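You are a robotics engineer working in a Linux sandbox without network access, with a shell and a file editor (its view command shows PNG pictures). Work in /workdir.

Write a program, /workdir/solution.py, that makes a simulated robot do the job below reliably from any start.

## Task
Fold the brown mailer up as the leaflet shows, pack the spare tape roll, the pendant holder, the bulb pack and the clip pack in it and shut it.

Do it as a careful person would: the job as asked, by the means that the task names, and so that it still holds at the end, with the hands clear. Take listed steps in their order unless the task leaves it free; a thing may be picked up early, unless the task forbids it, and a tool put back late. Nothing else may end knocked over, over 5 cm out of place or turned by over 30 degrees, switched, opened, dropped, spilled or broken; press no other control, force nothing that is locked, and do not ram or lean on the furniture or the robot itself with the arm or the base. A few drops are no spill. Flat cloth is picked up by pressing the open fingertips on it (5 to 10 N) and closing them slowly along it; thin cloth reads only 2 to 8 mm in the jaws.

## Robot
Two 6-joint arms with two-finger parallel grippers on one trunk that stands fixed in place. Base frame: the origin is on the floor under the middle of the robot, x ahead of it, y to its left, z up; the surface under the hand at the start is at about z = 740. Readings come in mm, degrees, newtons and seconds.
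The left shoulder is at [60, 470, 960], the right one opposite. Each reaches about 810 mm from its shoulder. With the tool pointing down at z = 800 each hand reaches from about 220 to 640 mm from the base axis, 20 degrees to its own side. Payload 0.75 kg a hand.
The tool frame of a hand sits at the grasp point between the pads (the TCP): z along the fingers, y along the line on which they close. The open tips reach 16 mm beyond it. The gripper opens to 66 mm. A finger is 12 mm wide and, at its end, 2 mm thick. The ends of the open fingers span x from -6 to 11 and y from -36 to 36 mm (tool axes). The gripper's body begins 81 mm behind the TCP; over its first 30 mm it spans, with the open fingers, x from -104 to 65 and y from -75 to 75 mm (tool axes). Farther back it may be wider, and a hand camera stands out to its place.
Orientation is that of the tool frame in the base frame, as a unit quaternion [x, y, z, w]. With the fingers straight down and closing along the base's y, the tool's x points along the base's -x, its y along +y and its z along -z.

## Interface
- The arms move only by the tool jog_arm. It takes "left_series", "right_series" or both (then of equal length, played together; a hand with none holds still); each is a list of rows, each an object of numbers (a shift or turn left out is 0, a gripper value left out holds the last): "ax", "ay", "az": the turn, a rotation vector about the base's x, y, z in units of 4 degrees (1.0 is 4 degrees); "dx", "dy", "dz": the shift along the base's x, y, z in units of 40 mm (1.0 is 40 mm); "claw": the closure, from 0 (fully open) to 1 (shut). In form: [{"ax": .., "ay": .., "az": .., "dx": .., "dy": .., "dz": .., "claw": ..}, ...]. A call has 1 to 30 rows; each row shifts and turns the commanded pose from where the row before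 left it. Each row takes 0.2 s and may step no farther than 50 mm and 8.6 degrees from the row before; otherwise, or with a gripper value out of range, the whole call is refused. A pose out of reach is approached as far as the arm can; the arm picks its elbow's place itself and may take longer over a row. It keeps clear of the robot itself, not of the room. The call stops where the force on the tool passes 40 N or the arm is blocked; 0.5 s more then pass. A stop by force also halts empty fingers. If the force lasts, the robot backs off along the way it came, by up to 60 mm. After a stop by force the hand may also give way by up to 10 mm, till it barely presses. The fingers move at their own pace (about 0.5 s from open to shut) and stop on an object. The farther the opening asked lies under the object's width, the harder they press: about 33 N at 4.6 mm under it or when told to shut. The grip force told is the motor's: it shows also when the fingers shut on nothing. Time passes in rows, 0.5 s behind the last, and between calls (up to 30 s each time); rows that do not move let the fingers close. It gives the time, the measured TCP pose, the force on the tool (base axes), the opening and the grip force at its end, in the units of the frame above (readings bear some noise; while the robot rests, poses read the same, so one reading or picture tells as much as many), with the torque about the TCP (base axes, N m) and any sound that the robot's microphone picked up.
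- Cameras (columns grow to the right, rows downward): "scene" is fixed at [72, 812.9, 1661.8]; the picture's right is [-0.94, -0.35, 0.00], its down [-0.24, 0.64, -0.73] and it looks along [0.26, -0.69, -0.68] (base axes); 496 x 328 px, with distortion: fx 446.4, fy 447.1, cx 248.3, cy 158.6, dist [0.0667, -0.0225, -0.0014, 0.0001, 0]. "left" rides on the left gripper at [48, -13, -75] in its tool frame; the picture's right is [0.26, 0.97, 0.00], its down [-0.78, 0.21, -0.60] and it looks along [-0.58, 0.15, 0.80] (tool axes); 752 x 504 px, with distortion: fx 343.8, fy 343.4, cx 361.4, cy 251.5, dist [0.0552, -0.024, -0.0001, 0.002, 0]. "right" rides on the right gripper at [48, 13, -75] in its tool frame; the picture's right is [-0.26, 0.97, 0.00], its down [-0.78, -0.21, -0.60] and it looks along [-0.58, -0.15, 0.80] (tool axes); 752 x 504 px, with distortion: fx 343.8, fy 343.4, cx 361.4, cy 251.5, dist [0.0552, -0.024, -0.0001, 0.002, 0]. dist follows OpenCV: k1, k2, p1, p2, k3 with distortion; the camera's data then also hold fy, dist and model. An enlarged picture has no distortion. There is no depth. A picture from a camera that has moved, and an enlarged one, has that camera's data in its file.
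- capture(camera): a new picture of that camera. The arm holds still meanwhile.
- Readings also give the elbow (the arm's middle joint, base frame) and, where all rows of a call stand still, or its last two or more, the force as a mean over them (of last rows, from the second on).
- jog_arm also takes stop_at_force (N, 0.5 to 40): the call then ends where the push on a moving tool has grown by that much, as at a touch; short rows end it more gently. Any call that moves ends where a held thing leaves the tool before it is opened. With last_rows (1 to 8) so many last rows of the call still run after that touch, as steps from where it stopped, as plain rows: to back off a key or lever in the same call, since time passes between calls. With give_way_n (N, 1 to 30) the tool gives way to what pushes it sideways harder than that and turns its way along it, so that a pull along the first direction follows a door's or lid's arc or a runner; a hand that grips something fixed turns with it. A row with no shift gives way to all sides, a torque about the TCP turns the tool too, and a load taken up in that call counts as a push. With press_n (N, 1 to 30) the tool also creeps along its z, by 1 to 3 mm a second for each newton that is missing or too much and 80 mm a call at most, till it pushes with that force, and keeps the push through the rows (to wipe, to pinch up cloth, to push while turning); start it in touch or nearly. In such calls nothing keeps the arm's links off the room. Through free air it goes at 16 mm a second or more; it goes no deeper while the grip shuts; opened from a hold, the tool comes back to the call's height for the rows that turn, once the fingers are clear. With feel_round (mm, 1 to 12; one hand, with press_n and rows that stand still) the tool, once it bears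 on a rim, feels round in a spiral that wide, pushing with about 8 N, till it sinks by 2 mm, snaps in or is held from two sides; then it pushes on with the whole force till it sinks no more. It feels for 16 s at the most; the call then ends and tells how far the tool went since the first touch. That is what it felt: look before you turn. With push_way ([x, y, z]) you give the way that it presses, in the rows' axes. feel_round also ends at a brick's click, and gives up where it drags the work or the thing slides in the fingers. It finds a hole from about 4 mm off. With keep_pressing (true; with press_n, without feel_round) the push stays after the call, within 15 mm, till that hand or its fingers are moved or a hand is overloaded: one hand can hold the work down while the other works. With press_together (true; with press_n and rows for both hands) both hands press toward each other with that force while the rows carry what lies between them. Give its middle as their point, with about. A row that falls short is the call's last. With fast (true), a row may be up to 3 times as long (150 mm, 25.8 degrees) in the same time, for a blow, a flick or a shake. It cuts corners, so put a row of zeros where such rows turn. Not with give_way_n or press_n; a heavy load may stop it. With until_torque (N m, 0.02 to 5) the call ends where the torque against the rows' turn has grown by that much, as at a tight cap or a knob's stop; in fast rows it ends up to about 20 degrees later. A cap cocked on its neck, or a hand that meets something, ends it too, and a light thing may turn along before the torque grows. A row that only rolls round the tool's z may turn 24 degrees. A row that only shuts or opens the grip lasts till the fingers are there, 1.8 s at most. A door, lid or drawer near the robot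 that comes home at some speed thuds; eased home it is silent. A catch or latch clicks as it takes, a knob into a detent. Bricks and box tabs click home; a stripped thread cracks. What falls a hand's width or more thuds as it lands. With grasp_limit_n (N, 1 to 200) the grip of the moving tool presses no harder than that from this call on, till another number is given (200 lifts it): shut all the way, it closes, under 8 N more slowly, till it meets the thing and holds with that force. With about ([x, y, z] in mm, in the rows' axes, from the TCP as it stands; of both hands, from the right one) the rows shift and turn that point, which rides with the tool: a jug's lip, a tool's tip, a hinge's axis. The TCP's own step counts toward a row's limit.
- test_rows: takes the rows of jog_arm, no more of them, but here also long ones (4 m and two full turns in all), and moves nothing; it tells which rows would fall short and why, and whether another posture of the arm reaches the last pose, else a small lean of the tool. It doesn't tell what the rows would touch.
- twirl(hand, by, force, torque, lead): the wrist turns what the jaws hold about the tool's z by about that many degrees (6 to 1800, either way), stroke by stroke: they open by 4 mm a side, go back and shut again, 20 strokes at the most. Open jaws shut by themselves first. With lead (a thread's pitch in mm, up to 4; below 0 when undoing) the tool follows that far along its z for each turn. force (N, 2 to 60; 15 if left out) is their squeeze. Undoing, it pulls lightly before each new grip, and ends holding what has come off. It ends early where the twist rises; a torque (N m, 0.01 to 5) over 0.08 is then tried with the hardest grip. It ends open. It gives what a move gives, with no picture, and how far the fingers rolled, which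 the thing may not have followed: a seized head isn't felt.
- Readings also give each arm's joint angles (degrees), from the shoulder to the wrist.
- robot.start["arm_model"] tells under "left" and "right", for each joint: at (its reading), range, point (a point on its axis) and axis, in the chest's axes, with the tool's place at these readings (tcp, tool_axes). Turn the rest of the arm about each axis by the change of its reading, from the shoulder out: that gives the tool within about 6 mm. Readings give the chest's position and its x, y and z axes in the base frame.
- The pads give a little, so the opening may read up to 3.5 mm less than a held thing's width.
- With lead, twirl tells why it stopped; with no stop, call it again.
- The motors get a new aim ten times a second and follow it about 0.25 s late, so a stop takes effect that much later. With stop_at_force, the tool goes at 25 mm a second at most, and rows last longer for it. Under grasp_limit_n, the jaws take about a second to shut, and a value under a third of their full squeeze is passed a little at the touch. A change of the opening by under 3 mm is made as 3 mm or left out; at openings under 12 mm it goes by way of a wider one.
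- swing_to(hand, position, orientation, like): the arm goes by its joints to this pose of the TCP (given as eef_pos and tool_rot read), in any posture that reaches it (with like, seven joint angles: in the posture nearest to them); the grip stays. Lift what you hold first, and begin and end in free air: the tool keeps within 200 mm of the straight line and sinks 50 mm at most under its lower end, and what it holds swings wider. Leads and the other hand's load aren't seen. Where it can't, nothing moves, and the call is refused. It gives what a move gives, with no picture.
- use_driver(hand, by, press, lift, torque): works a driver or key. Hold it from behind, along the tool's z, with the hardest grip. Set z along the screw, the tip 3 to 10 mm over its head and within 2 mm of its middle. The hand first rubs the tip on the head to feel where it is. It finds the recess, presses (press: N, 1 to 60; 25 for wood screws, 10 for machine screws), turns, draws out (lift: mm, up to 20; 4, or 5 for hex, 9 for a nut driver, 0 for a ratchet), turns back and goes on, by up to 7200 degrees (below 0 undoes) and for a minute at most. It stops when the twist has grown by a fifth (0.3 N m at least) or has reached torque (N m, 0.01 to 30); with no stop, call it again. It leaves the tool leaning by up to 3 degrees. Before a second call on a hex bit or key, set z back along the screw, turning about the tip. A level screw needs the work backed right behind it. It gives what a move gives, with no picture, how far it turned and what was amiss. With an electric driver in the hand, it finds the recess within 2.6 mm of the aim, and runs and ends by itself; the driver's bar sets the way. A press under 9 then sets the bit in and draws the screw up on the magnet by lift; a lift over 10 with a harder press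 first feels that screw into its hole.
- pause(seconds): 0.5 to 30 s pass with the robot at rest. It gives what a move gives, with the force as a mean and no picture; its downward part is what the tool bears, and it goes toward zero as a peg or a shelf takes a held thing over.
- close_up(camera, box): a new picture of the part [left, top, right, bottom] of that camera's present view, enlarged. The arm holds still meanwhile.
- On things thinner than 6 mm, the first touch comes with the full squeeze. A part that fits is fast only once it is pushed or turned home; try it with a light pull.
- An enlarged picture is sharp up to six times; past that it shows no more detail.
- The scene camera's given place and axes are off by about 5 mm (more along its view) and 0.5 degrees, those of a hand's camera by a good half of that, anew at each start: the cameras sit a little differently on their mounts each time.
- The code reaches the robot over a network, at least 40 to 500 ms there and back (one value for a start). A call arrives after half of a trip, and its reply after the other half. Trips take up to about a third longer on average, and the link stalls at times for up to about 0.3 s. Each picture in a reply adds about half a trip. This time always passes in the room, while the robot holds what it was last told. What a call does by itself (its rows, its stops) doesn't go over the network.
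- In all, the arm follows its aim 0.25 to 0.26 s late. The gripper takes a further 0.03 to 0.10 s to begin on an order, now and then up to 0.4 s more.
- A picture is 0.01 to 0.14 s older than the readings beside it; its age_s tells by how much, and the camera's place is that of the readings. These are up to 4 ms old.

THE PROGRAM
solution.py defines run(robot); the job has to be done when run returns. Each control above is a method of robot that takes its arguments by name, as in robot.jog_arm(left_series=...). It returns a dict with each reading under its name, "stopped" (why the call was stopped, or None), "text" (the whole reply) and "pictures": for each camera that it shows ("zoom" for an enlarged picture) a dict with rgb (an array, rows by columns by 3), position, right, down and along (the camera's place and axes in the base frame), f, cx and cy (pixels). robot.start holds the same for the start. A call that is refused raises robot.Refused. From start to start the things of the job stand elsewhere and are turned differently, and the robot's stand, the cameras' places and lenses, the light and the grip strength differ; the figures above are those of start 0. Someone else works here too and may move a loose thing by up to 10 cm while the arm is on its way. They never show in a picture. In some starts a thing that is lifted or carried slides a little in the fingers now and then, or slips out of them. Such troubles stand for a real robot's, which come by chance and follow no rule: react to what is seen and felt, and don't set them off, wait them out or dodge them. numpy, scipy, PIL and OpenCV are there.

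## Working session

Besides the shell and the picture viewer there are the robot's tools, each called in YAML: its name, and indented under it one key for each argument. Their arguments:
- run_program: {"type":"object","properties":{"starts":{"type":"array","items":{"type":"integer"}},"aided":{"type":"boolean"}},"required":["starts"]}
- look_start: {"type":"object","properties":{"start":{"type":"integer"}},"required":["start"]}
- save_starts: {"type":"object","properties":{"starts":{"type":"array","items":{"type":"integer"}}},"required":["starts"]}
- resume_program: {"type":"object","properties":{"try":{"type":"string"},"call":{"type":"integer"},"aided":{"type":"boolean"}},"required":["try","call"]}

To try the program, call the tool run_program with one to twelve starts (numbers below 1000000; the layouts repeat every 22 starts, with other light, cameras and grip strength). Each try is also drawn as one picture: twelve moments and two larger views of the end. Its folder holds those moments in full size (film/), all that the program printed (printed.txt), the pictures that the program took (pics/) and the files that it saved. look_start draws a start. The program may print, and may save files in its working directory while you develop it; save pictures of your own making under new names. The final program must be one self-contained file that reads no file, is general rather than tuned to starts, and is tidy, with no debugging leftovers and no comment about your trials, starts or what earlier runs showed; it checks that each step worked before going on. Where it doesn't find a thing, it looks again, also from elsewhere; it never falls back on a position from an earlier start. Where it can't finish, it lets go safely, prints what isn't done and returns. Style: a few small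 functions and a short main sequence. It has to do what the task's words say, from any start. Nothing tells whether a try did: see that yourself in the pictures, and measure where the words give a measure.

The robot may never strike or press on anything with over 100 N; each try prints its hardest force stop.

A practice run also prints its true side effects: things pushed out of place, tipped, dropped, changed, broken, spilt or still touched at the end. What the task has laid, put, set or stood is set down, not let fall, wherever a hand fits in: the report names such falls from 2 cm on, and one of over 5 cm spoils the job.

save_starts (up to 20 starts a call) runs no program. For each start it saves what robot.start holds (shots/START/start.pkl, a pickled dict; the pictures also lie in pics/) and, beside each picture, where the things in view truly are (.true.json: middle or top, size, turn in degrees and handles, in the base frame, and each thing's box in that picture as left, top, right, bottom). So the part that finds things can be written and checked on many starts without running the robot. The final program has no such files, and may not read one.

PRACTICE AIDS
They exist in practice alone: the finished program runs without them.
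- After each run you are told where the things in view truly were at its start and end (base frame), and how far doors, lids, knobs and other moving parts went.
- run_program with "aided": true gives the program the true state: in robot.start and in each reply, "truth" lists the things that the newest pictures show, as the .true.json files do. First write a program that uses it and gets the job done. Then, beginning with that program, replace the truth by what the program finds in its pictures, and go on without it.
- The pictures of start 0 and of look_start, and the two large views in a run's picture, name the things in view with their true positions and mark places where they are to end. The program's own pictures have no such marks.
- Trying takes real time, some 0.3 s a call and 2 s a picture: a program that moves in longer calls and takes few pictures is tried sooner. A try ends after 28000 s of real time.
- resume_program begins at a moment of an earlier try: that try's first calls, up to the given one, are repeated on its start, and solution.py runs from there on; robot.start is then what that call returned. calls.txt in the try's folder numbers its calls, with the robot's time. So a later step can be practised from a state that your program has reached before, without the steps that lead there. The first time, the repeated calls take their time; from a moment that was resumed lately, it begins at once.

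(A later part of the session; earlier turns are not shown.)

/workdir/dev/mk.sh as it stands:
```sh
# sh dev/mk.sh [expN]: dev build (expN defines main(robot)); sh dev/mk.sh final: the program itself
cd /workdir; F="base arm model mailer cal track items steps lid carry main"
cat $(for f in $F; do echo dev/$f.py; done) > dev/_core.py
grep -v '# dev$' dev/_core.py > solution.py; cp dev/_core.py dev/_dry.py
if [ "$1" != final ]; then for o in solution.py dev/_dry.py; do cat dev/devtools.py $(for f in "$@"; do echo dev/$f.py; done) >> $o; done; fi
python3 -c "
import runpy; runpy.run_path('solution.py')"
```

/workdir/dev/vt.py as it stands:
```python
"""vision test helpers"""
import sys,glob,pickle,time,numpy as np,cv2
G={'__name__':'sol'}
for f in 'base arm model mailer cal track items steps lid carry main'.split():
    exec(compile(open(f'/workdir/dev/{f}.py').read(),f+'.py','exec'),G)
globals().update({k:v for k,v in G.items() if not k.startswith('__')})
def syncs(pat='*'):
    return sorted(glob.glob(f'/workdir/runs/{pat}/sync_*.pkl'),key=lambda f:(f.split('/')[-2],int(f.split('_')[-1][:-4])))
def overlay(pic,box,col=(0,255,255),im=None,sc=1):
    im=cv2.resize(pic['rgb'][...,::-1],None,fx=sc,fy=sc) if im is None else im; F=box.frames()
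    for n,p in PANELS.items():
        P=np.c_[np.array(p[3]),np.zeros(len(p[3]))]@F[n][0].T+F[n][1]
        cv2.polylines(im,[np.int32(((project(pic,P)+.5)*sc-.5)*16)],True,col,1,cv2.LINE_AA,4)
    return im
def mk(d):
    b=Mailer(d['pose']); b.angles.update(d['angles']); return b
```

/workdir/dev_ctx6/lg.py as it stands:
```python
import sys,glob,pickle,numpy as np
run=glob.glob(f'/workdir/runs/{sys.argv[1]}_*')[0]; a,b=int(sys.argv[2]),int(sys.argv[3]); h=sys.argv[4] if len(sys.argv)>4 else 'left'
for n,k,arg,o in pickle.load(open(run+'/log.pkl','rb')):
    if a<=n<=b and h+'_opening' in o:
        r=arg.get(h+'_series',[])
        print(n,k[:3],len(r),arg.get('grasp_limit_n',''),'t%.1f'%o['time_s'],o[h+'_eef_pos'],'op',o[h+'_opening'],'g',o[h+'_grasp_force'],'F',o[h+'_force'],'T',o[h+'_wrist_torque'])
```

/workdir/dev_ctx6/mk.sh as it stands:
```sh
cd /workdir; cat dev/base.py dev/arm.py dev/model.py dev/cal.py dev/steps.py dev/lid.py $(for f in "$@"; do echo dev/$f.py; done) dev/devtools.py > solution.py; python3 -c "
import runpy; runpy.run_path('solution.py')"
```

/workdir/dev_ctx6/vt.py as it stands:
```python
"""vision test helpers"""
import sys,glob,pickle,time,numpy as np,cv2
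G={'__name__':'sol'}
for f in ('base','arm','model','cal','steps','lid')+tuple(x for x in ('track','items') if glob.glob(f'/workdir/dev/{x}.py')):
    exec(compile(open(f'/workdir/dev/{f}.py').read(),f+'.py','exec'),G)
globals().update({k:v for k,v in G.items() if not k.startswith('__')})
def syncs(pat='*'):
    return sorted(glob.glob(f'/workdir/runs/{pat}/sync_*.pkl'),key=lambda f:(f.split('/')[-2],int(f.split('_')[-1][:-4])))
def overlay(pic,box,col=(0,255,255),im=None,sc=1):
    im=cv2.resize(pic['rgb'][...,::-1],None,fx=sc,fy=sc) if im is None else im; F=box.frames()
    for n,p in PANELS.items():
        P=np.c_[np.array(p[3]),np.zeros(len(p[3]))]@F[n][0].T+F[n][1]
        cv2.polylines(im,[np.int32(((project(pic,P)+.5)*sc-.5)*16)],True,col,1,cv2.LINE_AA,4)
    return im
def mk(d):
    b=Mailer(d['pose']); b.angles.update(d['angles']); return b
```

```bash
cd /workdir && cat dev/track.py dev/items.py dev/cal.py
```

```text
def panel_rims(step=5):
    """Points on the panels' rims (panel, u, v, outward normal), and a raster of each panel."""
    rims, rasters = [], np.zeros((len(PANELS), 600, 600), np.uint8)
    for k, (*_, outline) in enumerate(PANELS.values()):
        poly = np.float32(outline)
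        cv2.fillPoly(rasters[k], [np.int32((poly[:, ::-1] + 300) * 16)], 1, shift=4)
        for a, b in zip(poly, np.roll(poly, -1, 0)):
            n = int(round(np.linalg.norm(b - a) / step))
            out = np.array([b[1] - a[1], a[0] - b[0]]) * np.sign(cv2.contourArea(poly, True))
            rims += [np.r_[k, a + (b - a) * (i + .5) / n, unit(out)] for i in range(n)]
    return np.array(rims), rasters


RIMS, RASTERS = panel_rims()


def warmth(rgb):
    """Above 0.12 on card, about 0 on grey and black things, below 0 on the table."""
    r, _, b = rgb.astype(np.float32).transpose(2, 0, 1)
    return (r - b) / (r + b + 20)


def prepare(pic):
    """Adds the filtered pictures that the edges of the card are looked for in."""
    rgb = cv2.GaussianBlur(pic['rgb'].astype(np.float32), (0, 0), 0.8)
    warm = warmth(rgb)
    pic['maps'] = np.dstack([warm, rgb[..., 0] - rgb[..., 2], np.log(rgb[..., 0] + 8)])
    pic['card'] = cv2.resize(np.clip((warm - 0.05) / 0.1, -1, 1) * (np.abs(warm - 0.04) > 0.08), None, fx=.5, fy=.5)
    return pic


def stacked(box):
    return (np.array(part) for part in zip(*box.frames().values()))


def first_hit(R, t, eye, points):
    """The panel that each ray from eye through a point meets first (-1: none), and where (1: at the point)."""
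    origin, rays = np.einsum('kj,kji->ki', eye - t, R)[:, None], (points - eye) @ R
    s = -origin[..., 2] / (rays[..., 2] + 1e-9)
    at = np.clip(origin[..., :2] + s[..., None] * rays[..., :2] + 300.5, 0, 599).astype(int)
    s = np.where((RASTERS[np.arange(len(R))[:, None], at[..., 0], at[..., 1]] > 0) & (s > 0), s, 99)
    return np.where(s.min(0) < 99, s.argmin(0), -1), s.min(0)


def visible_edges(box, pic):
    """The rim points that show as edges: panel, place on it, pixel, normal, and whether the table lies beyond."""
    R, t = stacked(box)
    k = RIMS[:, 0].astype(int)
    place, out, normal = np.c_[RIMS[:, 1:3], 0 * k], np.einsum('nij,nj->ni', R[k, :, :2], RIMS[:, 3:]), R[k, :, 2]
    mid = np.einsum('nij,nj->ni', R[k], place) + t[k]
    across = np.cross(np.cross(normal, out), mid - pic['p'])
    across *= (np.sign((across * out).sum(1)) / np.linalg.norm(across, axis=1))[:, None]
    place[:, 2] = 1.5 * np.sign((across * normal).sum(1))
    rim = mid + normal * place[:, 2:]
    beyond, depth = first_hit(R, t, pic['p'], np.vstack([mid - out, rim + 3 * across]))
    beyond, pixel = beyond[len(k):], project(pic, rim)
    way = (project(pic, rim + np.cross(normal, out)) - pixel)[:, ::-1] * [1, -1]
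    length = np.linalg.norm(way, axis=1) * np.linalg.norm(rim - pic['p'], axis=1) / pic['f']
    way *= (np.sign(((project(pic, rim + across) - pixel) * way).sum(1)) / (np.linalg.norm(way, axis=1) + 1e-9))[:, None]
    ok = (depth.reshape(2, -1).min(0) > 0.985) & (length > 0.35)
    ok &= (beyond < 0) | (np.abs((R[beyond, :, 2] * normal).sum(1)) < 0.8)
    ok &= (pixel > 4).all(1) & (pixel < np.array(pic['rgb'].shape[1::-1]) - 5).all(1)
    ok &= (rim - pic['p']) @ pic['R'][:, 2] > 0.55 * np.linalg.norm(rim - pic['p'], axis=1)
    return k[ok], place[ok], pixel[ok], way[ok], beyond[ok] < 0


def edge_strength(pic, pixel, way, outer, radius):
    """How much like the expected edge the picture looks, at steps of half a pixel along each normal."""
    s = np.arange(-radius - 2, radius + 2.1, 0.5)
    at = np.float32(pixel[:, None] + s[None, :, None] * way[:, None])
    warm, red, light = cv2.remap(pic['maps'], at, None, cv2.INTER_LINEAR, borderMode=cv2.BORDER_REPLICATE).transpose(2, 0, 1)
    slope = red[:, 2:-6] - red[:, 6:-2]
    to_table = np.clip((warm[:, :-8] - warm[:, 8:] - 0.2) / 0.08, 0, 1) * (warm[:, 8:] < -0.04)
    on_card = np.minimum(warm[:, :-8], warm[:, 8:]) > 0.1
    return s[4:-4], np.where(outer[:, None], to_table * slope / (np.abs(slope) + 20),
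                             on_card * np.tanh(np.abs(light[:, 2:-6] - light[:, 6:-2]) / 0.35))


def match_edges(box, pic, radius):
    """The visible rim points and the pixels at which the picture shows them."""
    k, place, pixel, way, outer = visible_edges(box, pic)
    if len(k) == 0:
        return k, place, pixel, way, outer
    s, strength = edge_strength(pic, pixel, way, outer, radius)
    i, j = np.arange(len(k)), np.argmax(strength * (1 - 0.3 * np.abs(s) / radius), 1)
    a, b, c = (strength[i, np.clip(j + d, 0, len(s) - 1)] for d in (-1, 0, 1))
    shift = s[j] + 0.25 * np.clip((a - c) / np.minimum(a - 2 * b + c, -1e-6), -2, 2)
    ok = (b > 0.25) & (outer | (radius < 6))
    return k[ok], place[ok], (pixel + shift[:, None] * way)[ok], way[ok], outer[ok]


def overlap(box, pics):
    """How well the mailer's shadow in the pictures covers card and spares the table, in pixels."""
    total = 0
    polys = [np.c_[PANELS[name][3]] @ R[:, :2].T + t for name, (R, t) in box.frames().items()]
    for pic in pics:
        mask = np.zeros(pic['card'].shape, np.uint8)
        for poly in np.split(project(pic, np.vstack(polys)), np.cumsum([len(p) for p in polys])[:-1]):
            cv2.fillPoly(mask, [np.int32(poly * 8 - 4)], 1, shift=4)
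        total += 4 * pic['card'][mask > 0].sum()
    return total


def agreement(box, pics):
    """The overlap, plus a reward for edges that lie where the pictures show some."""
    total = overlap(box, pics)
    for pic in pics:
        _, _, pixel, way, outer = visible_edges(box, pic)
        if len(outer):
            total += 40 * (edge_strength(pic, pixel, way, outer, 1.5)[1].max(1) - 0.3).sum()
    return total


def find_pose(box, pics, steps=(24, 12, 6, 3)):
    """Shifts and turns the model till it overlaps the card best."""
    best = overlap(box, pics)
    for step in steps:
        for _ in range(8):
            tried = [box.moved(way * step) for way in np.vstack([np.diag([1, 1, .4]), -np.diag([1, 1, .4])])]
            scores = [overlap(other, pics) for other in tried]
            if max(scores) <= best:
                break
            best, box.pose = max(scores), tried[np.argmax(scores)].pose


def refine(box, pics, loose, radii):
    """Fits pose and creases to the edges; gives how many rim points lie on an edge."""
    names = list(PANELS)[1:]
    first = np.r_[box.pose, [box.angles[n] for n in names]]
    spread = np.r_[30, 30, 10, [8 if n in loose else 0.6 if abs(box.angles[n]) < 3 else 1.5 for n in names]]
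    x = first.copy()

    def misses(x, matches):
        R, t = stacked(Mailer(x[:3], dict(zip(names, x[3:]))))
        return np.concatenate([((project(pic, np.einsum('nij,nj->ni', R[k], place) + t[k]) - seen) * way).sum(1)
                               for pic, (k, place, seen, way, _) in zip(pics, matches)])

    for radius in radii:
        matches = [match_edges(box, pic, radius) for pic in pics]
        miss = misses(x, matches)
        J = np.column_stack([(misses(x + d, matches) - miss) * 10 for d in np.eye(len(x)) / 10])
        trust, step = np.concatenate([np.where(m[4], 0.3, 0.1) for m in matches]), np.zeros(len(x))
        for _ in range(5):
            w = trust / (1 + ((miss + J @ step) / max(1, radius / 4)) ** 2)
            prior = spread ** -2. / (1 + ((x + step - first) / spread / 3) ** 2)
            step = -np.linalg.solve(J.T @ (J * w[:, None]) + np.diag(prior), J.T @ (w * miss) + prior * (x - first))
        x += step
        box.pose = x[:3].copy()
        box.angles.update(zip(names, x[3:]))
    return (np.abs(miss + J @ step) < 1.5).sum()


def track(box, pics, **ranges):
    """Updates the model from pictures; the creases named may be anywhere in their ranges."""
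    find_pose(box, pics)
    refine(box, pics, (), (8, 5))
    for _ in range(2 if ranges else 0):
        for name, (low, high) in ranges.items():
            angles = np.arange(low, high + 1, 1.5 if name in ('back', 'lid') else 3)
            box.angles[name] = angles[np.argmax([agreement(box.moved(0, **{name: a}), pics) - abs(a - box.angles[name]) for a in angles])]
        find_pose(box, pics, (6, 3))
        refine(box, pics, ranges, (8, 5, 4))
    return refine(box, pics, ranges, (4, 3, 3))


def turned(*rings):
    """Points on a round thing, from (diameter, height) rings."""
    a = np.linspace(0, 2 * np.pi, 32, endpoint=False)
    return np.vstack([np.c_[d / 2 * np.cos(a), d / 2 * np.sin(a), 0 * a + z] for d, z in rings])


def block(length, width, height):
    return np.array([(x * length / 2, y * width / 2, z) for x in (-1, 1) for y in (-1, 1) for z in (0, height)])


SHAPES = {'tape roll': turned((49, 0), (49, 17)), 'pendant holder': turned((38, 0), (38, 4), (31, 23), (12, 32)),
          'bulb pack': block(56, 30, 30), 'clip pack': block(50, 36, 22)}


def item_masks(rgb, name):
    """The pixels of the item's own colour, and these together with the white of a label."""
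    r, g, b = cv2.GaussianBlur(rgb.astype(np.float32), (0, 0), 0.7).transpose(2, 0, 1)
    level = np.median(g[g > 1.2 * r]) if (g > 1.2 * r).any() else 110
    own = {'tape roll': (r > 1.25 * g + 4) & (r - g > 2.5 * (g - b)), 'bulb pack': (b > 1.17 * g + 2) & (b > 1.4 * r),
           'clip pack': (g > 2.2 * b + 4) & (r > 0.95 * g) & (r < 1.45 * g),
           'pendant holder': (g < 0.6 * level) & (g < 1.12 * r + 2) & (r < 1.25 * b + 5)}[name]
    white = (r > 1.15 * level) & (b > 0.8 * r) & ('pack' in name)
    return own, cv2.morphologyEx(np.uint8(own | white), cv2.MORPH_CLOSE, np.ones((5, 5)))


def below(pic, pixel, z):
    """Where the ray through a pixel is at a height over the table."""
    ray = pic['R'] @ [(pixel[0] - pic['cx']) / pic['f'], (pixel[1] - pic['cy']) / pic['f'], 1]
    return pic['p'] + ray * (TABLE + z - pic['p'][2]) / min(ray[2], -1e-3)


def fit_item(pic, name, outline, floor):
    """The pose at which the item's shape fills an outline best, and by how many mm it misses."""
    a = np.linspace(0, 2 * np.pi, 24, endpoint=False)
    ways, shape = np.array([np.cos(a), np.sin(a)]), SHAPES[name]
    extent, p = (outline @ ways).max(0) + 0.5, below(pic, outline.mean(0), floor + shape[:, 2].mean())
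    scale = np.linalg.norm(p - pic['p']) / pic['f']

    def miss(pose):
        points = on_table(pose, shape, TABLE + floor) + shape * Z
        return np.r_[((project(pic, points) @ ways).max(0) - extent) * scale, pose[2] * 1e-4]

    fit = min((least_squares(miss, [*p[:2], yaw], loss='soft_l1') for yaw in ((-60, 0, 60) if 'pack' in name else (0,))),
              key=lambda fit: fit.cost)
    return fit.x, np.sqrt(np.mean(fit.fun ** 2)) - 0.5 * scale


def find_item(pic, name, floor=0):
    """The item's (x, y, turn), or None if the picture does not show the whole of it."""
    own, mask = item_masks(pic['rgb'], name)
    best, least = None, 2.5
    for outline in cv2.findContours(mask, cv2.RETR_EXTERNAL, cv2.CHAIN_APPROX_NONE)[0]:
        (x, y, w, h), outline = cv2.boundingRect(outline), outline[:, 0].astype(float)
        p = below(pic, outline.mean(0), 15)
        size = max(w, h) * np.linalg.norm(p - pic['p']) / pic['f']
        if 25 < size < 130 and 200 < p[0] < 680 and abs(p[1]) < 650 and own[y:y + h, x:x + w].mean() > 0.12:
            pose, miss = fit_item(pic, name, outline, floor)
            around = np.abs(warmth(pic['rgb'][max(y - 6, 0):y + h + 6, max(x - 6, 0):x + w + 6]))
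            if miss < least and np.median(np.r_[around[0], around[-1], around[:, 0], around[:, -1]]) > 0.07:
                best, least = pose, miss
    return best


def find_blank(pic):
    """The flat blank, as a picture of the whole table shows it."""
    _, labels, stats, centres = cv2.connectedComponentsWithStats(np.uint8(card_mask(pic['rgb'])))
    spots = [(stat[4], below(pic, centre, 0)) for stat, centre in zip(stats[1:], centres[1:])]
    spots = [p for _, p in sorted(spots, key=lambda spot: -spot[0]) if 200 < p[0] < 620 and abs(p[1]) < 450]
    guesses = [Mailer([*(p - rot(Z, yaw) @ X * 45)[:2], yaw]) for p in spots[:1] for yaw in range(-150, 181, 30)]
    for box in guesses:
        find_pose(box, [prepare(pic)])
    box = max(guesses, key=lambda box: overlap(box, [pic]), default=None)
    if box and refine(box, [pic], (), (5, 4, 3, 3)) > 80:
        return Mailer(box.pose)


def flat_outline(step=3):
    """Points on the rim of the flat blank and its slots, with their outward normals."""
    polys = [np.array(p[3], np.float32) for p in PANELS.values()]
    slots = [np.float32([(a * 18, b * 85), (a * 41.5, b * 85), (a * 41.5, b * 89.5), (a * 18, b * 89.5)])
             for a in (1, -1) for b in (1, -1)]
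    out = []
    for k, poly in enumerate(polys + slots):
        solid = k < len(polys)
        sign = np.sign(cv2.contourArea(poly, True)) * (1 if solid else -1)
        for a, b in zip(poly, np.roll(poly, -1, 0)):
            length = np.linalg.norm(b - a)
            if length < 4:
                continue
            normal = sign * np.array([b[1] - a[1], a[0] - b[0]]) / length
            n = int(length / step)
            for p in a + (b - a) * ((np.arange(n) + .5) / n)[:, None]:
                if not solid or all(cv2.pointPolygonTest(q, tuple(map(float, p + normal)), False) < 0 for q in polys):
                    out.append(np.r_[p, normal])
    return np.array(out)


OUTLINE = flat_outline()


def on_table(pose, uv, z=TABLE + 3):
    c, s = np.cos(np.radians(pose[2])), np.sin(np.radians(pose[2]))
    return np.c_[pose[0] + c * uv[:, 0] - s * uv[:, 1], pose[1] + s * uv[:, 0] + c * uv[:, 1], np.full(len(uv), z)]


def card_mask(rgb):
    r, g, b = rgb.astype(np.float32).transpose(2, 0, 1)
    return ((r - b) / (r + b + 20) > 0.12) & (r > 45) & (r > g)


def shifted(pic, x):
    return pic['p'] + x[:3], rotv(x[3:] / 300) @ pic['R']


def match_outline(pic, pose, radii):
    """Moves the camera till the flat blank's outline lies on the picture's edges; gives the matches."""
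    rgb = pic['rgb']
    dark = cv2.morphologyEx((rgb.max(2) < 48).astype(np.uint8), cv2.MORPH_OPEN, np.ones((9, 9)))
    dark = cv2.dilate(dark, np.ones((5, 5))).astype(np.float32)
    red, card = gaussian_filter(rgb[..., 0].astype(np.float32), 0.7), gaussian_filter(card_mask(rgb) * 1.0, 0.7)
    uv, out = OUTLINE[:, :2], OUTLINE[:, 2:]
    W, Wn, Wt = (on_table(pose, uv + d) for d in (0, out * 0.5, out[:, ::-1] * [.5, -.5]))
    x = np.zeros(6)
    for radius in radii:
        cam = shifted(pic, x)
        q = project(pic, W, cam)
        n = (project(pic, Wt, cam) - q)[:, ::-1] * [1, -1]
        n *= (np.sign(((project(pic, Wn, cam) - q) * n).sum(1)) / (np.linalg.norm(n, axis=1) + 1e-9))[:, None]
        ok = (q > 3).all(1) & (q < np.array(rgb.shape[1::-1]) - 4).all(1)
        ok &= (W - cam[0]) @ cam[1][:, 2] > 0.55 * np.linalg.norm(W - cam[0], axis=1)
        s = np.arange(-radius - 1, radius + 1.01, 0.5)
        S = q[:, None] + s[None, :, None] * n[:, None]
        sample = lambda im: map_coordinates(im, [S[..., 1], S[..., 0]], order=1, mode='nearest')
        profile, s = sample(card if radius > 5 else red), s[2:-2]
        drop = np.where(sample(dark)[:, 2:-2] > 0, 0, profile[:, :-4] - profile[:, 4:])
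        i, k = np.arange(len(q)), np.clip(np.argmax(drop * (1 - 0.3 * np.abs(s) / radius), 1), 1, len(s) - 2)
        a, b, c = drop[i, k - 1], drop[i, k], drop[i, k + 1]
        seen = q + (s[k] + 0.25 * np.clip((a - c) / np.minimum(a - 2 * b + c, -1e-6), -1, 1))[:, None] * n
        ok &= b > (0.4 if radius > 5 else 15)
        if ok.sum() < 40:
            return None
        miss = lambda y: ((project(pic, W[ok], shifted(pic, y)) - seen[ok]) * n[ok]).sum(1)
        x = least_squares(lambda y: np.r_[miss(y), y * 0.02], x, loss='cauchy', f_scale=max(0.7, radius / 6)).x
    good = np.abs(miss(x)) < 1.2
    if good.mean() < 0.8 or good.sum() < 100:
        return None
    J = np.column_stack([(miss(x + d * 0.1) - miss(x))[good] / 0.1 for d in np.eye(6)])
    return dict(x=x, cam=shifted(pic, x), cov=np.linalg.inv(J.T @ J / 0.8 + 1e-4 * np.eye(6)))


def fit_arm(arm, views):
    """Joint offsets, base shift, link lengths and camera mount that explain where the hand's camera was found."""
    spread = np.r_[1.7, 1.5, 1.5, 3, 2, 3, 14, 14, 3, 2, 2, 3, 3, 3, 1.6, 1.6, 1.6]
    weights = [np.linalg.inv(np.linalg.cholesky(m['cov'] + np.diag([.25] * 3 + [.4] * 3))) for _, m in views]

    def miss(x):
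        chain, out = Chain(arm.model, arm.chest, x[:11]), [x / spread]
        for (pic, match), w in zip(views, weights):
            p, R = hand_camera(chain, x[11:], pic)
            out.append(w @ np.r_[match['cam'][0] - p, logr(match['cam'][1] @ R.T) * 300])
        return np.concatenate(out)

    fit = least_squares(miss, np.zeros(17), loss='soft_l1', f_scale=2)
    arm.true, arm.mount = Chain(arm.model, arm.chest, fit.x[:11]), fit.x[11:]
    return np.sqrt(np.mean(fit.fun[17:] ** 2))


def calibrate(rig, arm, box):
    """Looks at the flat blank from several postures to learn where this hand truly is; tells whether they agree."""
    views, misfit, s = [], 0, arm.side
    for az, tilt, roll, u, v, back in ((-40, 0, 0, 0, 40, 190), (-90, 35, -70, 0, 60, 170), (-95, 40, -150, 0, 50, 150),
                                       (-20, 35, -120, 20, 30, 170), (-10, 20, 0, -30, 60, 130), (-50, 30, 80, 20, 20, 170),
                                       (-10, 45, 130, 10, 60, 150), (-110, 25, 100, 0, 50, 150), (-90, 20, 0, 0, 90, 120)):
        R = aim(az * s, tilt, roll * s)
        sight = R @ unit([-0.25, 0, 1])
        p = box.at(0, 0, 3) + [u, v * s, 0] + sight / sight[2] * back
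        try:
            rig.swing(arm, p, R)
        except Failed:
            continue
        pic = rig.picture(arm.name)
        match = match_outline(pic, box.pose, (50, 40, 30, 20, 12, 8, 5, 3, 3)[3 * (len(views) > 2):])
        if match:
            views.append((pic, match))
            misfit = fit_arm(arm, views)
    park(rig, arm)
    return len(views) > 4 and misfit < 1.5
```

```bash
cd /workdir && sh dev/mk.sh && time python3 dev/fake.py && nproc && free -g | head -2
```

```text
The mailer is folded, packed and shut.
dry ok, rows 1564
  scoop_wall:850 lfinger-bearL0 lfinger-fearL-1
  crease_wall:898 lfinger-wingL-10 lfinger-lid-5
  crease_wall:901 lfinger-wingL0
  drag:789 lbody-wingL-4 lrail-lid-6 lrail-wingL-13 lfinger-wingL-4 rrail-wingR-2
  pin:805 rcam-lid-1 rrail-lid-1 rrail-wingR-1
  unpin:810 rcam-lid-1 rrail-lid0 rrail-wingR0 hands-8
  turn_wall:874 lcam-wingL-3
  fold_ear:925 lrail-innerL-2 lcam-fearL-4 hands-8 lcam-front-6 lfinger-front0 rcam-front-2 rcam-fearR-2
  fold_ear:926 lfinger-bearL-5 lrail-innerL-1 lfinger-fearL-12 rfinger-bearR-3 rfinger-fearR-10
  roll_side:981 hands-8 lfinger-outerL-1 lfinger-topL-1 rfinger-outerR-1 rfinger-topR-1
  latch_side:989 hands-4
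  latch_side:990 hands-1 lfinger-outerL-1 rfinger-outerR-1
  latch_side:992 hands-5 lfinger-outerL-8 lfinger-topL-8 lfinger-innerL-7 lfinger-fearL-5 rfinger-outerR-8 rfinger-topR-8 rfinger-innerR-7 rfinger-fearR-5
  latch_side:993 hands-5 lfinger-outerL-8 lfinger-topL-8 lfinger-innerL-7 lfinger-fearL-5 rfinger-outerR-8 rfinger-topR-8 rfinger-innerR-7 rfinger-fearR-5
  latch_side:994 hands-5 lfinger-fearL-1 rfinger-fearR-1
  latch_side:997 hands-5
  latch_side:998 hands-5
  hold_side:1021 lfinger-outerL-2 lfinger-topL0 lfinger-innerL0 rfinger-outerR-2 rfinger-topR0 rfinger-innerR0
  hold_side:1024 lfinger-outerL-2 lfinger-topL-2 lfinger-innerL-2
  pack_item:1223 lfinger-topL-2 lfinger-innerL-2 rfinger-topR-2 rfinger-innerR-2
  pack_item:1224 lfinger-topL-2 lfinger-innerL-2
  fold_wing:1056 rfinger-lid-2 rfinger-wingR-2 lfinger-lid-2 lfinger-wingL-2
  fold_wing:1057 rfinger-lid-6 rfinger-wingR-6 lfinger-lid-6 lfinger-wingL-6
2
               total        used        free      shared  buff/cache   available
Mem:               3           0           3           0           0           3
real	0m5.468s
user	0m5.632s
sys	0m0.036s
```

```bash
cd /workdir && time python3 dev/scan.py; cat dev/s.sh dev/lg.py dev/m.py dev/ed.py; ls runs | tail -8
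```

```text
        (0, 0, 0)        (-14, -16, -6)   (-14, 16, 6)     (14, -16, -6)    (14, 16, 6)      (14, -16, 6)     (14, 16, -6)    
pinchI  p37 j1:21 w505   p18 j1:23 w492   p14 j1:20 w513   p36 j1:21 w507   p29 j1:17 w528   p29 j1:22 w502   p36 j1:18 w523  
pinchB  p99 j1:11 w566   p99 j1:7 w578    p99 j1:17 w537   Xl448 105 754]   p99 j1:13 w555   p99 j1:7 w579    p99 j1:9 w572   
back    p36 j1:11 w548   p18 j1:6 w571    p18 j5:10 w500   Xl456  71 785]   p33 j5:13 w525   p33 j1:13 w540   p39 j1:4 w579   
pinchF  p57 j1:22 w509   p48 j1:22 w511   p29 j1:25 w494   p76 j1:20 w525   p57 j1:23 w508   p57 j1:18 w536   p76 j1:24 w497  
front   p36 j1:21 w521   p34 j1:24 w502   p8 j1:20 w526    p36 j1:22 w517   p36 j1:17 w541   p36 j1:22 w515   p36 j1:16 w544  
ears    p36 j1:20 w524   p5 j3:10 w527    p5 j3:10 w527    p30 j1:17 w541   p30 j1:17 w542   p30 j3:14 w548   p30 j3:13 w548  
stand   p98 j1:37 w376   p99 j1:35 w392   p61 j3:25 w376   p99 j1:33 w414   p89 j3:33 w376   p89 j3:31 w380   p99 j1:35 w395  
side    p71 j1:29 w457   p52 j1:29 w460   p52 j1:28 w460   p72 j1:27 w475   p72 j1:26 w475   p72 j1:28 w481   p72 j1:27 w481  
hold    p32 j1:34 w431   p23 j1:34 w431   p18 j1:35 w421   p38 j1:32 w443   p36 j1:33 w433   p36 j1:30 w462   p38 j1:32 w446  
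pack    p23 j1:9 w579    p30 j1:9 w567    p5 j1:9 w582     p53 j1:6 w579    p17 j1:4 w595    Xl429 -50 781]   Xr374  44 798]  
tuck    p79 j3:18 w463   p41 j3:7 w419    p93 j1:24 w484   p67 j3:11 w442   p99 j1:22 w507   p99 j1:23 w492   p67 j3:7 w458   
wing    p99 j1:33 w462   p99 j1:33 w463   p99 j1:29 w487   p99 j1:29 w485   p99 j1:25 w512   p99 j1:27 w500   p99 j1:32 w470  
shut    p21 j1:26 w571   p13 j1:30 w540   p13 j1:23 w584   p37 j1:28 w559   p34 j1:13 w603   p34 j1:23 w582   p37 j1:23 w580  
# sh dev/s.sh RUN START [from [to]]: condensed dev log
cd /workdir; awk -v a=${3:-0} -v b=${4:-99999} '$1>=a && $1<=b' runs/$1_start$2/dev.txt | grep -v "None e" | sed -e 's/the commanded pose is now.*//; s/(the readings are from.*//; s/np.float64//; s/ \(top\|inner\|bear\|fear\)[LR]=\([7-9][0-9]\|10[0-9]\)([89][0-9])//g; s/  */ /g' | cut -c1-170
"""lg.py RUN START a b hand [angles...]: calls with true angles, fingertip lag"""
import sys; sys.path.insert(0,'/workdir/dev')
from vt import *
exec(open('/workdir/dev/devtools.py').read().split("_D={")[0])
run=f'/workdir/runs/{sys.argv[1]}_start{sys.argv[2]}'; a,b=int(sys.argv[3]),int(sys.argv[4]); h={'l':'left','r':'right'}[sys.argv[5][0]]; names=sys.argv[6:]
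ck=sorted(glob.glob(run+'/ck_*.pkl'),key=os.path.getmtime)[-1]; A=pickle.load(open(ck,'rb'))[4][h=='right']; ch=Chain.__new__(Chain); ch.__dict__.update(A['true'])
i=lambda v:str(np.round(v).astype(int).tolist()).replace(' ','')
for n,k,arg,o in pickle.load(open(run+'/log.pkl','rb')):
    if a<=n<=b and h+'_opening' in o and (h+'_series' in arg or arg.get('hand')==h or k=='pause'):
        p,R=ch.fk(np.array(o[h+'_joint angles'])[JOINTS])[:2]; p=p+R@TIP; T=o.get('truth',[]); ang={_N[t['name'][13:]]:t['now'] for t in T if 'now' in t}; m=[t for t in T if t['name']=='brown mailer']
        w=[x for x in o['where'] if x.split(':')[0] not in('move','swing','command','grip','settle','carry')]
        print(n,w[-1] if w else '',k[:3],len(arg.get(h+'_series',[])),i(p-[0,0,740]),'lag',i(p-o['goal'][h][0]),'op',o[h+'_opening'],'F',i(o[h+'_force']),f"M{i(m[0]['centre'][:2])}{m[0]['yaw']+90:.0f}t{m[0]['tilt']}" if m else '',*[f'{x}={ang[x]:.0f}' for x in names if x in ang],(o['stopped'] or '')[11:60])
import sys,glob,cv2; sys.path.insert(0,'/workdir/dev')
from mont import montage
run=glob.glob(f'/workdir/runs/{sys.argv[1]}_*')[0]; cols=int(sys.argv[2]); sc=float(sys.argv[3])
fs=sorted(glob.glob(run+'/pics/*.png')); sel=sys.argv[4:]
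if sel==['z']: fs=[f for f in fs if 'zoom' in f]
elif sel: fs=[f for f in fs if str(int(f.split('/')[-1].split('_')[0])) in sel]
cv2.imwrite('/workdir/v/a.png',montage(fs,cols,sc,[f.split('/')[-1][:-4] for f in fs]))
def sub(f,a,b):
    s=open(f'/workdir/dev/{f}.py').read(); assert a in s,(f,a); open(f'/workdir/dev/{f}.py','w').write(s.replace(a,b))
def swap(f,name,new):
    import re
    s=open(f'/workdir/dev/{f}.py').read(); s,n=re.subn(r'^def %s\(.*?(?=\n\n\n\S|\n?\Z)'%name,lambda m:new.strip('\n'),s,flags=re.S|re.M,count=1); assert n,(f,name); open(f'/workdir/dev/{f}.py','w').write(s)
062_start13
063_start13
064_start0
064_start2
064_start4
064_start5
064_start8
064_start9
real	0m7.943s
user	0m8.120s
sys	0m0.028s
```

```bash
cd /workdir && tail -22 runs/064_start0/dev.txt | cut -c1-150; python3 dev/lg.py 064 0 860 1200 r lid tuck wingL wingR | grep shut_lid | cut -c1-150
```

```text
719 place_tray 2 772 [375   0   0] e [-2.1 -2.5 -0.2] topL=82(90) innerL=99(89)
723 item tape roll [370.7 479.9   2.1] e [-0.3 -2.1 -0. ]
747 pack 2 761 [374   2   0] e [-2.5 -2.4 -0.1] topL=82(90) innerL=99(89)
751 item pendant holder [484.9 479.1   3. ] e [-1.1 -2.9 -0. ]
774 pack 2 770 [374   2   0] e [-1.9 -2.2 -0.2] topL=82(90) innerL=99(89) innerR=90(86)
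778 item clip pack [ 483.  -479.9    0.1] e [-5.  -0.9  0.1]
804 pack 2 767 [374   1   0] e [-2.1 -2.6 -0.1] topL=82(90) innerL=99(89)
808 item bulb pack [ 368.5 -478.2   -0.4] e [-4.5 -1.2 -0.4]
828 pack 2 785 [374   1   0] e [-1.8 -2.8 -0.2] topL=82(90) innerL=99(89) bearR=94(90)
859 crease 2 840 [377   0   0] e [-1.6 -2.7 -0.3] lid=3 tuck=57 topL=82(89) innerL=99(90) bearR=96(90) fearR=95(90)
881 crease 2 890 [378   1   0] e [-2.4 -2.1 -0.1] lid=-0 topL=81(88) innerL=100(92) innerR=91(86) bearR=96(90) fearR=96(90) wingR=88
905 crease 2 939 [380   4   0] e [-2.2 -1.9 -0.1] lid=0 topL=81(88) innerL=100(92) wingL=87 bearR=96(90) fearR=97(90)
922   !stopped ['shut:1462', 'close:1455', 'shut_lid:1110', 'move:266'] stopped in row 12 (right hand): the force on the tool passed its limit
922 shutting the lid: a move was stopped: stopped in row 12 (right hand): the force on the tool passed its limit at 40 N (the readings are from after 
938 shut 2 865 [372   0   1] e [-1.8 -2.6 -0.3] lid=17 tuck=57 topL=80(88) innerL=101(92) bearR=96(90) fearR=98(90)
959 shutting the lid: the right arm was stopped: stopped (right hand): the held thing left the tool; the commanded pose is now the measured one
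975 shut 2 588 [303  -7 -11] e [-3.8 -2.  -0.1] lid=13 tuck=61 topL=80(88) innerL=101(91) bearR=97(90) fearR=99(90)
998 place_tray 2 912 [374   0   0] e [-2.9 -2.1 -0.1] topL=80(87) innerL=101(93) bearR=97(90) fearR=99(90)
1028 shut 2 692 [349 -20  -9] e [-2.4 -2.8  0. ] lid=21 tuck=79 topL=80(88) innerL=101(92) bearL=96(90) bearR=97(90) fearR=99(90)
1053 place_tray 2 782 [373  -1   0] e [-1.5 -2.2 -0. ] topL=80(87) innerL=101(93) bearR=97(90) fearR=99(90)
1083 shut 2 782 [372  -1   0] e [-1.7 -2.2 -0.2] lid=92 tuck=84(89) topL=80(87) innerL=101(93) bearR=97(90) fearR=99(90)
1083 The mailer is folded, packed and shut.
912 shut_lid:1099 jog 1 [328,-432,260] lag [-2,-2,0] op 19.5 F [4,0,2] M[383,6]0t0 lid=1 tuck=58 wingL=86 wingR=87 
913 shut_lid:1101 swi 0 [442,54,228] lag [112,484,-32] op 19.5 F [-8,-8,-1] M[382,6]0t0 lid=1 tuck=58 wingL=86 wingR=87 
914 shut_lid:1102 jog 4 [442,54,190] lag [-1,0,5] op 19.5 F [-1,-2,0] M[382,6]0t0 lid=1 tuck=58 wingL=86 wingR=87 
915 shut_lid:1103 jog 3 [444,55,191] lag [1,1,6] op 19.5 F [5,4,1] M[382,6]0t0 lid=1 tuck=58 wingL=86 wingR=87 
916 shut_lid:1103 jog 3 [444,56,190] lag [0,2,4] op 19.5 F [-1,-2,0] M[382,6]0t0 lid=1 tuck=58 wingL=86 wingR=87 
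917 shut_lid:1103 jog 3 [444,54,186] lag [0,0,1] op 19.5 F [-3,-5,-2] M[382,6]0t0 lid=1 tuck=58 wingL=86 wingR=87 
918 shut_lid:1104 jog 17 [353,53,133] lag [2,-1,4] op 19.5 F [2,2,5] M[382,6]0t0 lid=46 tuck=61 wingL=88 wingR=88 
919 shut_lid:1105 jog 3 [352,53,121] lag [5,-1,4] op 55.9 F [2,2,3] M[382,6]0t0 lid=45 tuck=74 wingL=88 wingR=88 
920 shut_lid:1106 jog 6 [385,39,102] lag [32,-16,6] op 39.1 F [0,2,4] M[382,6]0t0 lid=36 tuck=136 wingL=87 wingR=87 
921 shut_lid:1107 jog 5 [387,35,86] lag [42,-19,13] op 41.8 F [6,4,5] M[382,6]0t0 lid=40 tuck=83 wingL=88 wingR=87 
922 shut_lid:1110 jog 12 [385,37,107] lag [59,-18,49] op 59.0 F [3,3,4] M[378,5]0t0 lid=19 tuck=67 wingL=86 wingR=87 row 12 (right hand): the force on
946 shut_lid:1099 jog 1 [328,-432,261] lag [-2,-2,1] op 20.4 F [2,0,0] M[374,2]1t0 lid=18 tuck=58 wingL=86 wingR=87 
947 shut_lid:1101 swi 0 [398,50,222] lag [68,480,-38] op 20.4 F [-6,-7,-2] M[374,2]1t0 lid=18 tuck=58 wingL=86 wingR=87 
948 shut_lid:1102 jog 4 [399,51,181] lag [0,1,2] op 20.4 F [2,4,0] M[374,2]1t0 lid=18 tuck=58 wingL=86 wingR=87 
949 shut_lid:1103 jog 3 [400,49,182] lag [1,0,3] op 20.4 F [0,1,0] M[374,2]1t0 lid=18 tuck=58 wingL=86 wingR=87 
950 shut_lid:1103 jog 3 [401,50,182] lag [2,0,2] op 20.4 F [-3,-4,-1] M[374,2]1t0 lid=18 tuck=58 wingL=86 wingR=87 
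951 shut_lid:1103 jog 3 [399,50,180] lag [0,0,1] op 20.4 F [-1,-1,-1] M[374,2]1t0 lid=18 tuck=58 wingL=86 wingR=87 
952 shut_lid:1103 jog 3 [398,48,178] lag [0,-2,-2] op 20.4 F [-1,-1,-2] M[374,2]1t0 lid=18 tuck=58 wingL=86 wingR=87 
953 shut_lid:1104 jog 12 [347,48,133] lag [4,-1,3] op 20.4 F [2,1,5] M[374,2]1t0 lid=45 tuck=72 wingL=88 wingR=88 
954 shut_lid:1105 jog 3 [342,48,119] lag [4,-1,2] op 55.4 F [3,2,4] M[374,2]1t0 lid=44 tuck=77 wingL=88 wingR=88 
955 shut_lid:1106 jog 6 [372,35,100] lag [28,-14,4] op 37.8 F [1,3,3] M[374,2]1t0 lid=38 tuck=139 wingL=87 wingR=87 
956 shut_lid:1107 jog 5 [370,33,84] lag [35,-16,10] op 42.0 F [2,0,8] M[373,2]1t0 lid=46 tuck=127 wingL=88 wingR=88 
957 shut_lid:1110 jog 12 [374,37,107] lag [57,-12,48] op 59.6 F [14,-13,33] M[370,2]1t0 lid=21 tuck=101 wingL=86 wingR=87 
1005 shut_lid:1099 jog 1 [328,-432,260] lag [-2,-2,0] op 19.5 F [7,0,1] M[377,2]0t0 lid=12 tuck=61 wingL=86 
1006 shut_lid:1101 swi 0 [414,51,225] lag [84,481,-35] op 19.5 F [-7,-8,0] M[377,2]0t0 lid=12 tuck=61 wingL=86 
1007 shut_lid:1102 jog 4 [414,50,186] lag [-1,0,3] op 19.5 F [-2,-1,-1] M[377,2]0t0 lid=12 tuck=61 wingL=86 
1008 shut_lid:1103 jog 3 [414,51,184] lag [-1,1,2] op 19.5 F [-2,-2,-2] M[377,2]0t0 lid=12 tuck=61 wingL=86 
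1009 shut_lid:1103 jog 3 [415,51,186] lag [0,1,3] op 19.5 F [-4,-3,-2] M[377,2]0t0 lid=12 tuck=61 wingL=86 
1010 shut_lid:1103 jog 3 [415,50,184] lag [0,0,2] op 19.5 F [-5,-5,-2] M[377,2]0t0 lid=12 tuck=61 wingL=86 
1011 shut_lid:1103 jog 3 [415,50,185] lag [0,0,2] op 19.5 F [-3,-3,-1] M[377,2]0t0 lid=12 tuck=61 wingL=86 
1012 shut_lid:1104 jog 12 [354,49,137] lag [6,-1,6] op 19.7 F [2,2,4] M[377,2]0t0 lid=42 tuck=79 wingL=88 
1013 shut_lid:1105 jog 3 [350,49,122] lag [6,-2,4] op 54.8 F [2,2,5] M[377,2]0t0 lid=41 tuck=81 wingL=88 
1014 shut_lid:1106 jog 6 [378,37,99] lag [29,-14,0] op 38.0 F [2,5,4] M[377,2]0t0 lid=38 tuck=139 wingL=88 
1015 shut_lid:1107 jog 5 [374,35,87] lag [34,-15,12] op 41.4 F [2,2,7] M[377,2]0t0 lid=45 tuck=130 wingL=88 
1016 shut_lid:1110 jog 12 [375,39,104] lag [53,-11,43] op 60.3 F [14,-9,26] M[376,3]-1t0 lid=28 tuck=110 wingL=86 
1062 shut_lid:1099 jog 1 [327,-432,261] lag [-3,-2,1] op 20.2 F [1,0,-1] M[375,1]0t0 lid=21 tuck=79 wingL=86 wingR=87 
1063 shut_lid:1101 swi 0 [388,49,216] lag [58,479,-44] op 20.2 F [-7,-7,-1] M[375,1]0t0 lid=21 tuck=79 wingL=86 wingR=87 
1064 shut_lid:1102 jog 4 [389,50,177] lag [1,1,3] op 20.2 F [2,3,1] M[375,1]0t0 lid=21 tuck=79 wingL=86 wingR=87 
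1065 shut_lid:1103 jog 3 [388,48,175] lag [0,-1,1] op 20.2 F [-5,-5,-1] M[375,1]0t0 lid=21 tuck=79 wingL=86 wingR=87 
1066 shut_lid:1103 jog 3 [389,50,177] lag [1,1,3] op 20.2 F [2,3,1] M[375,1]0t0 lid=21 tuck=79 wingL=86 wingR=87 
1067 shut_lid:1103 jog 3 [388,48,174] lag [0,-1,0] op 20.2 F [0,1,1] M[375,1]0t0 lid=21 tuck=79 wingL=86 wingR=87 
1068 shut_lid:1104 jog 12 [348,48,130] lag [5,-1,5] op 20.2 F [1,3,5] M[375,1]0t0 lid=47 tuck=82 wingL=88 wingR=88 
1069 shut_lid:1105 jog 3 [350,48,111] lag [8,-1,2] op 50.4 F [2,4,0] M[375,1]0t0 lid=45 tuck=99 wingL=88 wingR=88 
1070 shut_lid:1106 jog 5 [362,42,99] lag [17,-7,3] op 37.0 F [0,4,5] M[374,1]0t0 lid=47 tuck=134 wingL=88 wingR=88 
1071 shut_lid:1107 jog 5 [357,41,80] lag [20,-9,7] op 40.9 F [0,0,6] M[374,1]0t0 lid=59 tuck=133 wingL=88 wingR=88 
1072 shut_lid:1110 jog 12 [320,46,59] lag [2,-3,1] op 55.9 F [2,-2,16] M[374,1]0t0 lid=91 tuck=88 wingL=89 wingR=89 
```

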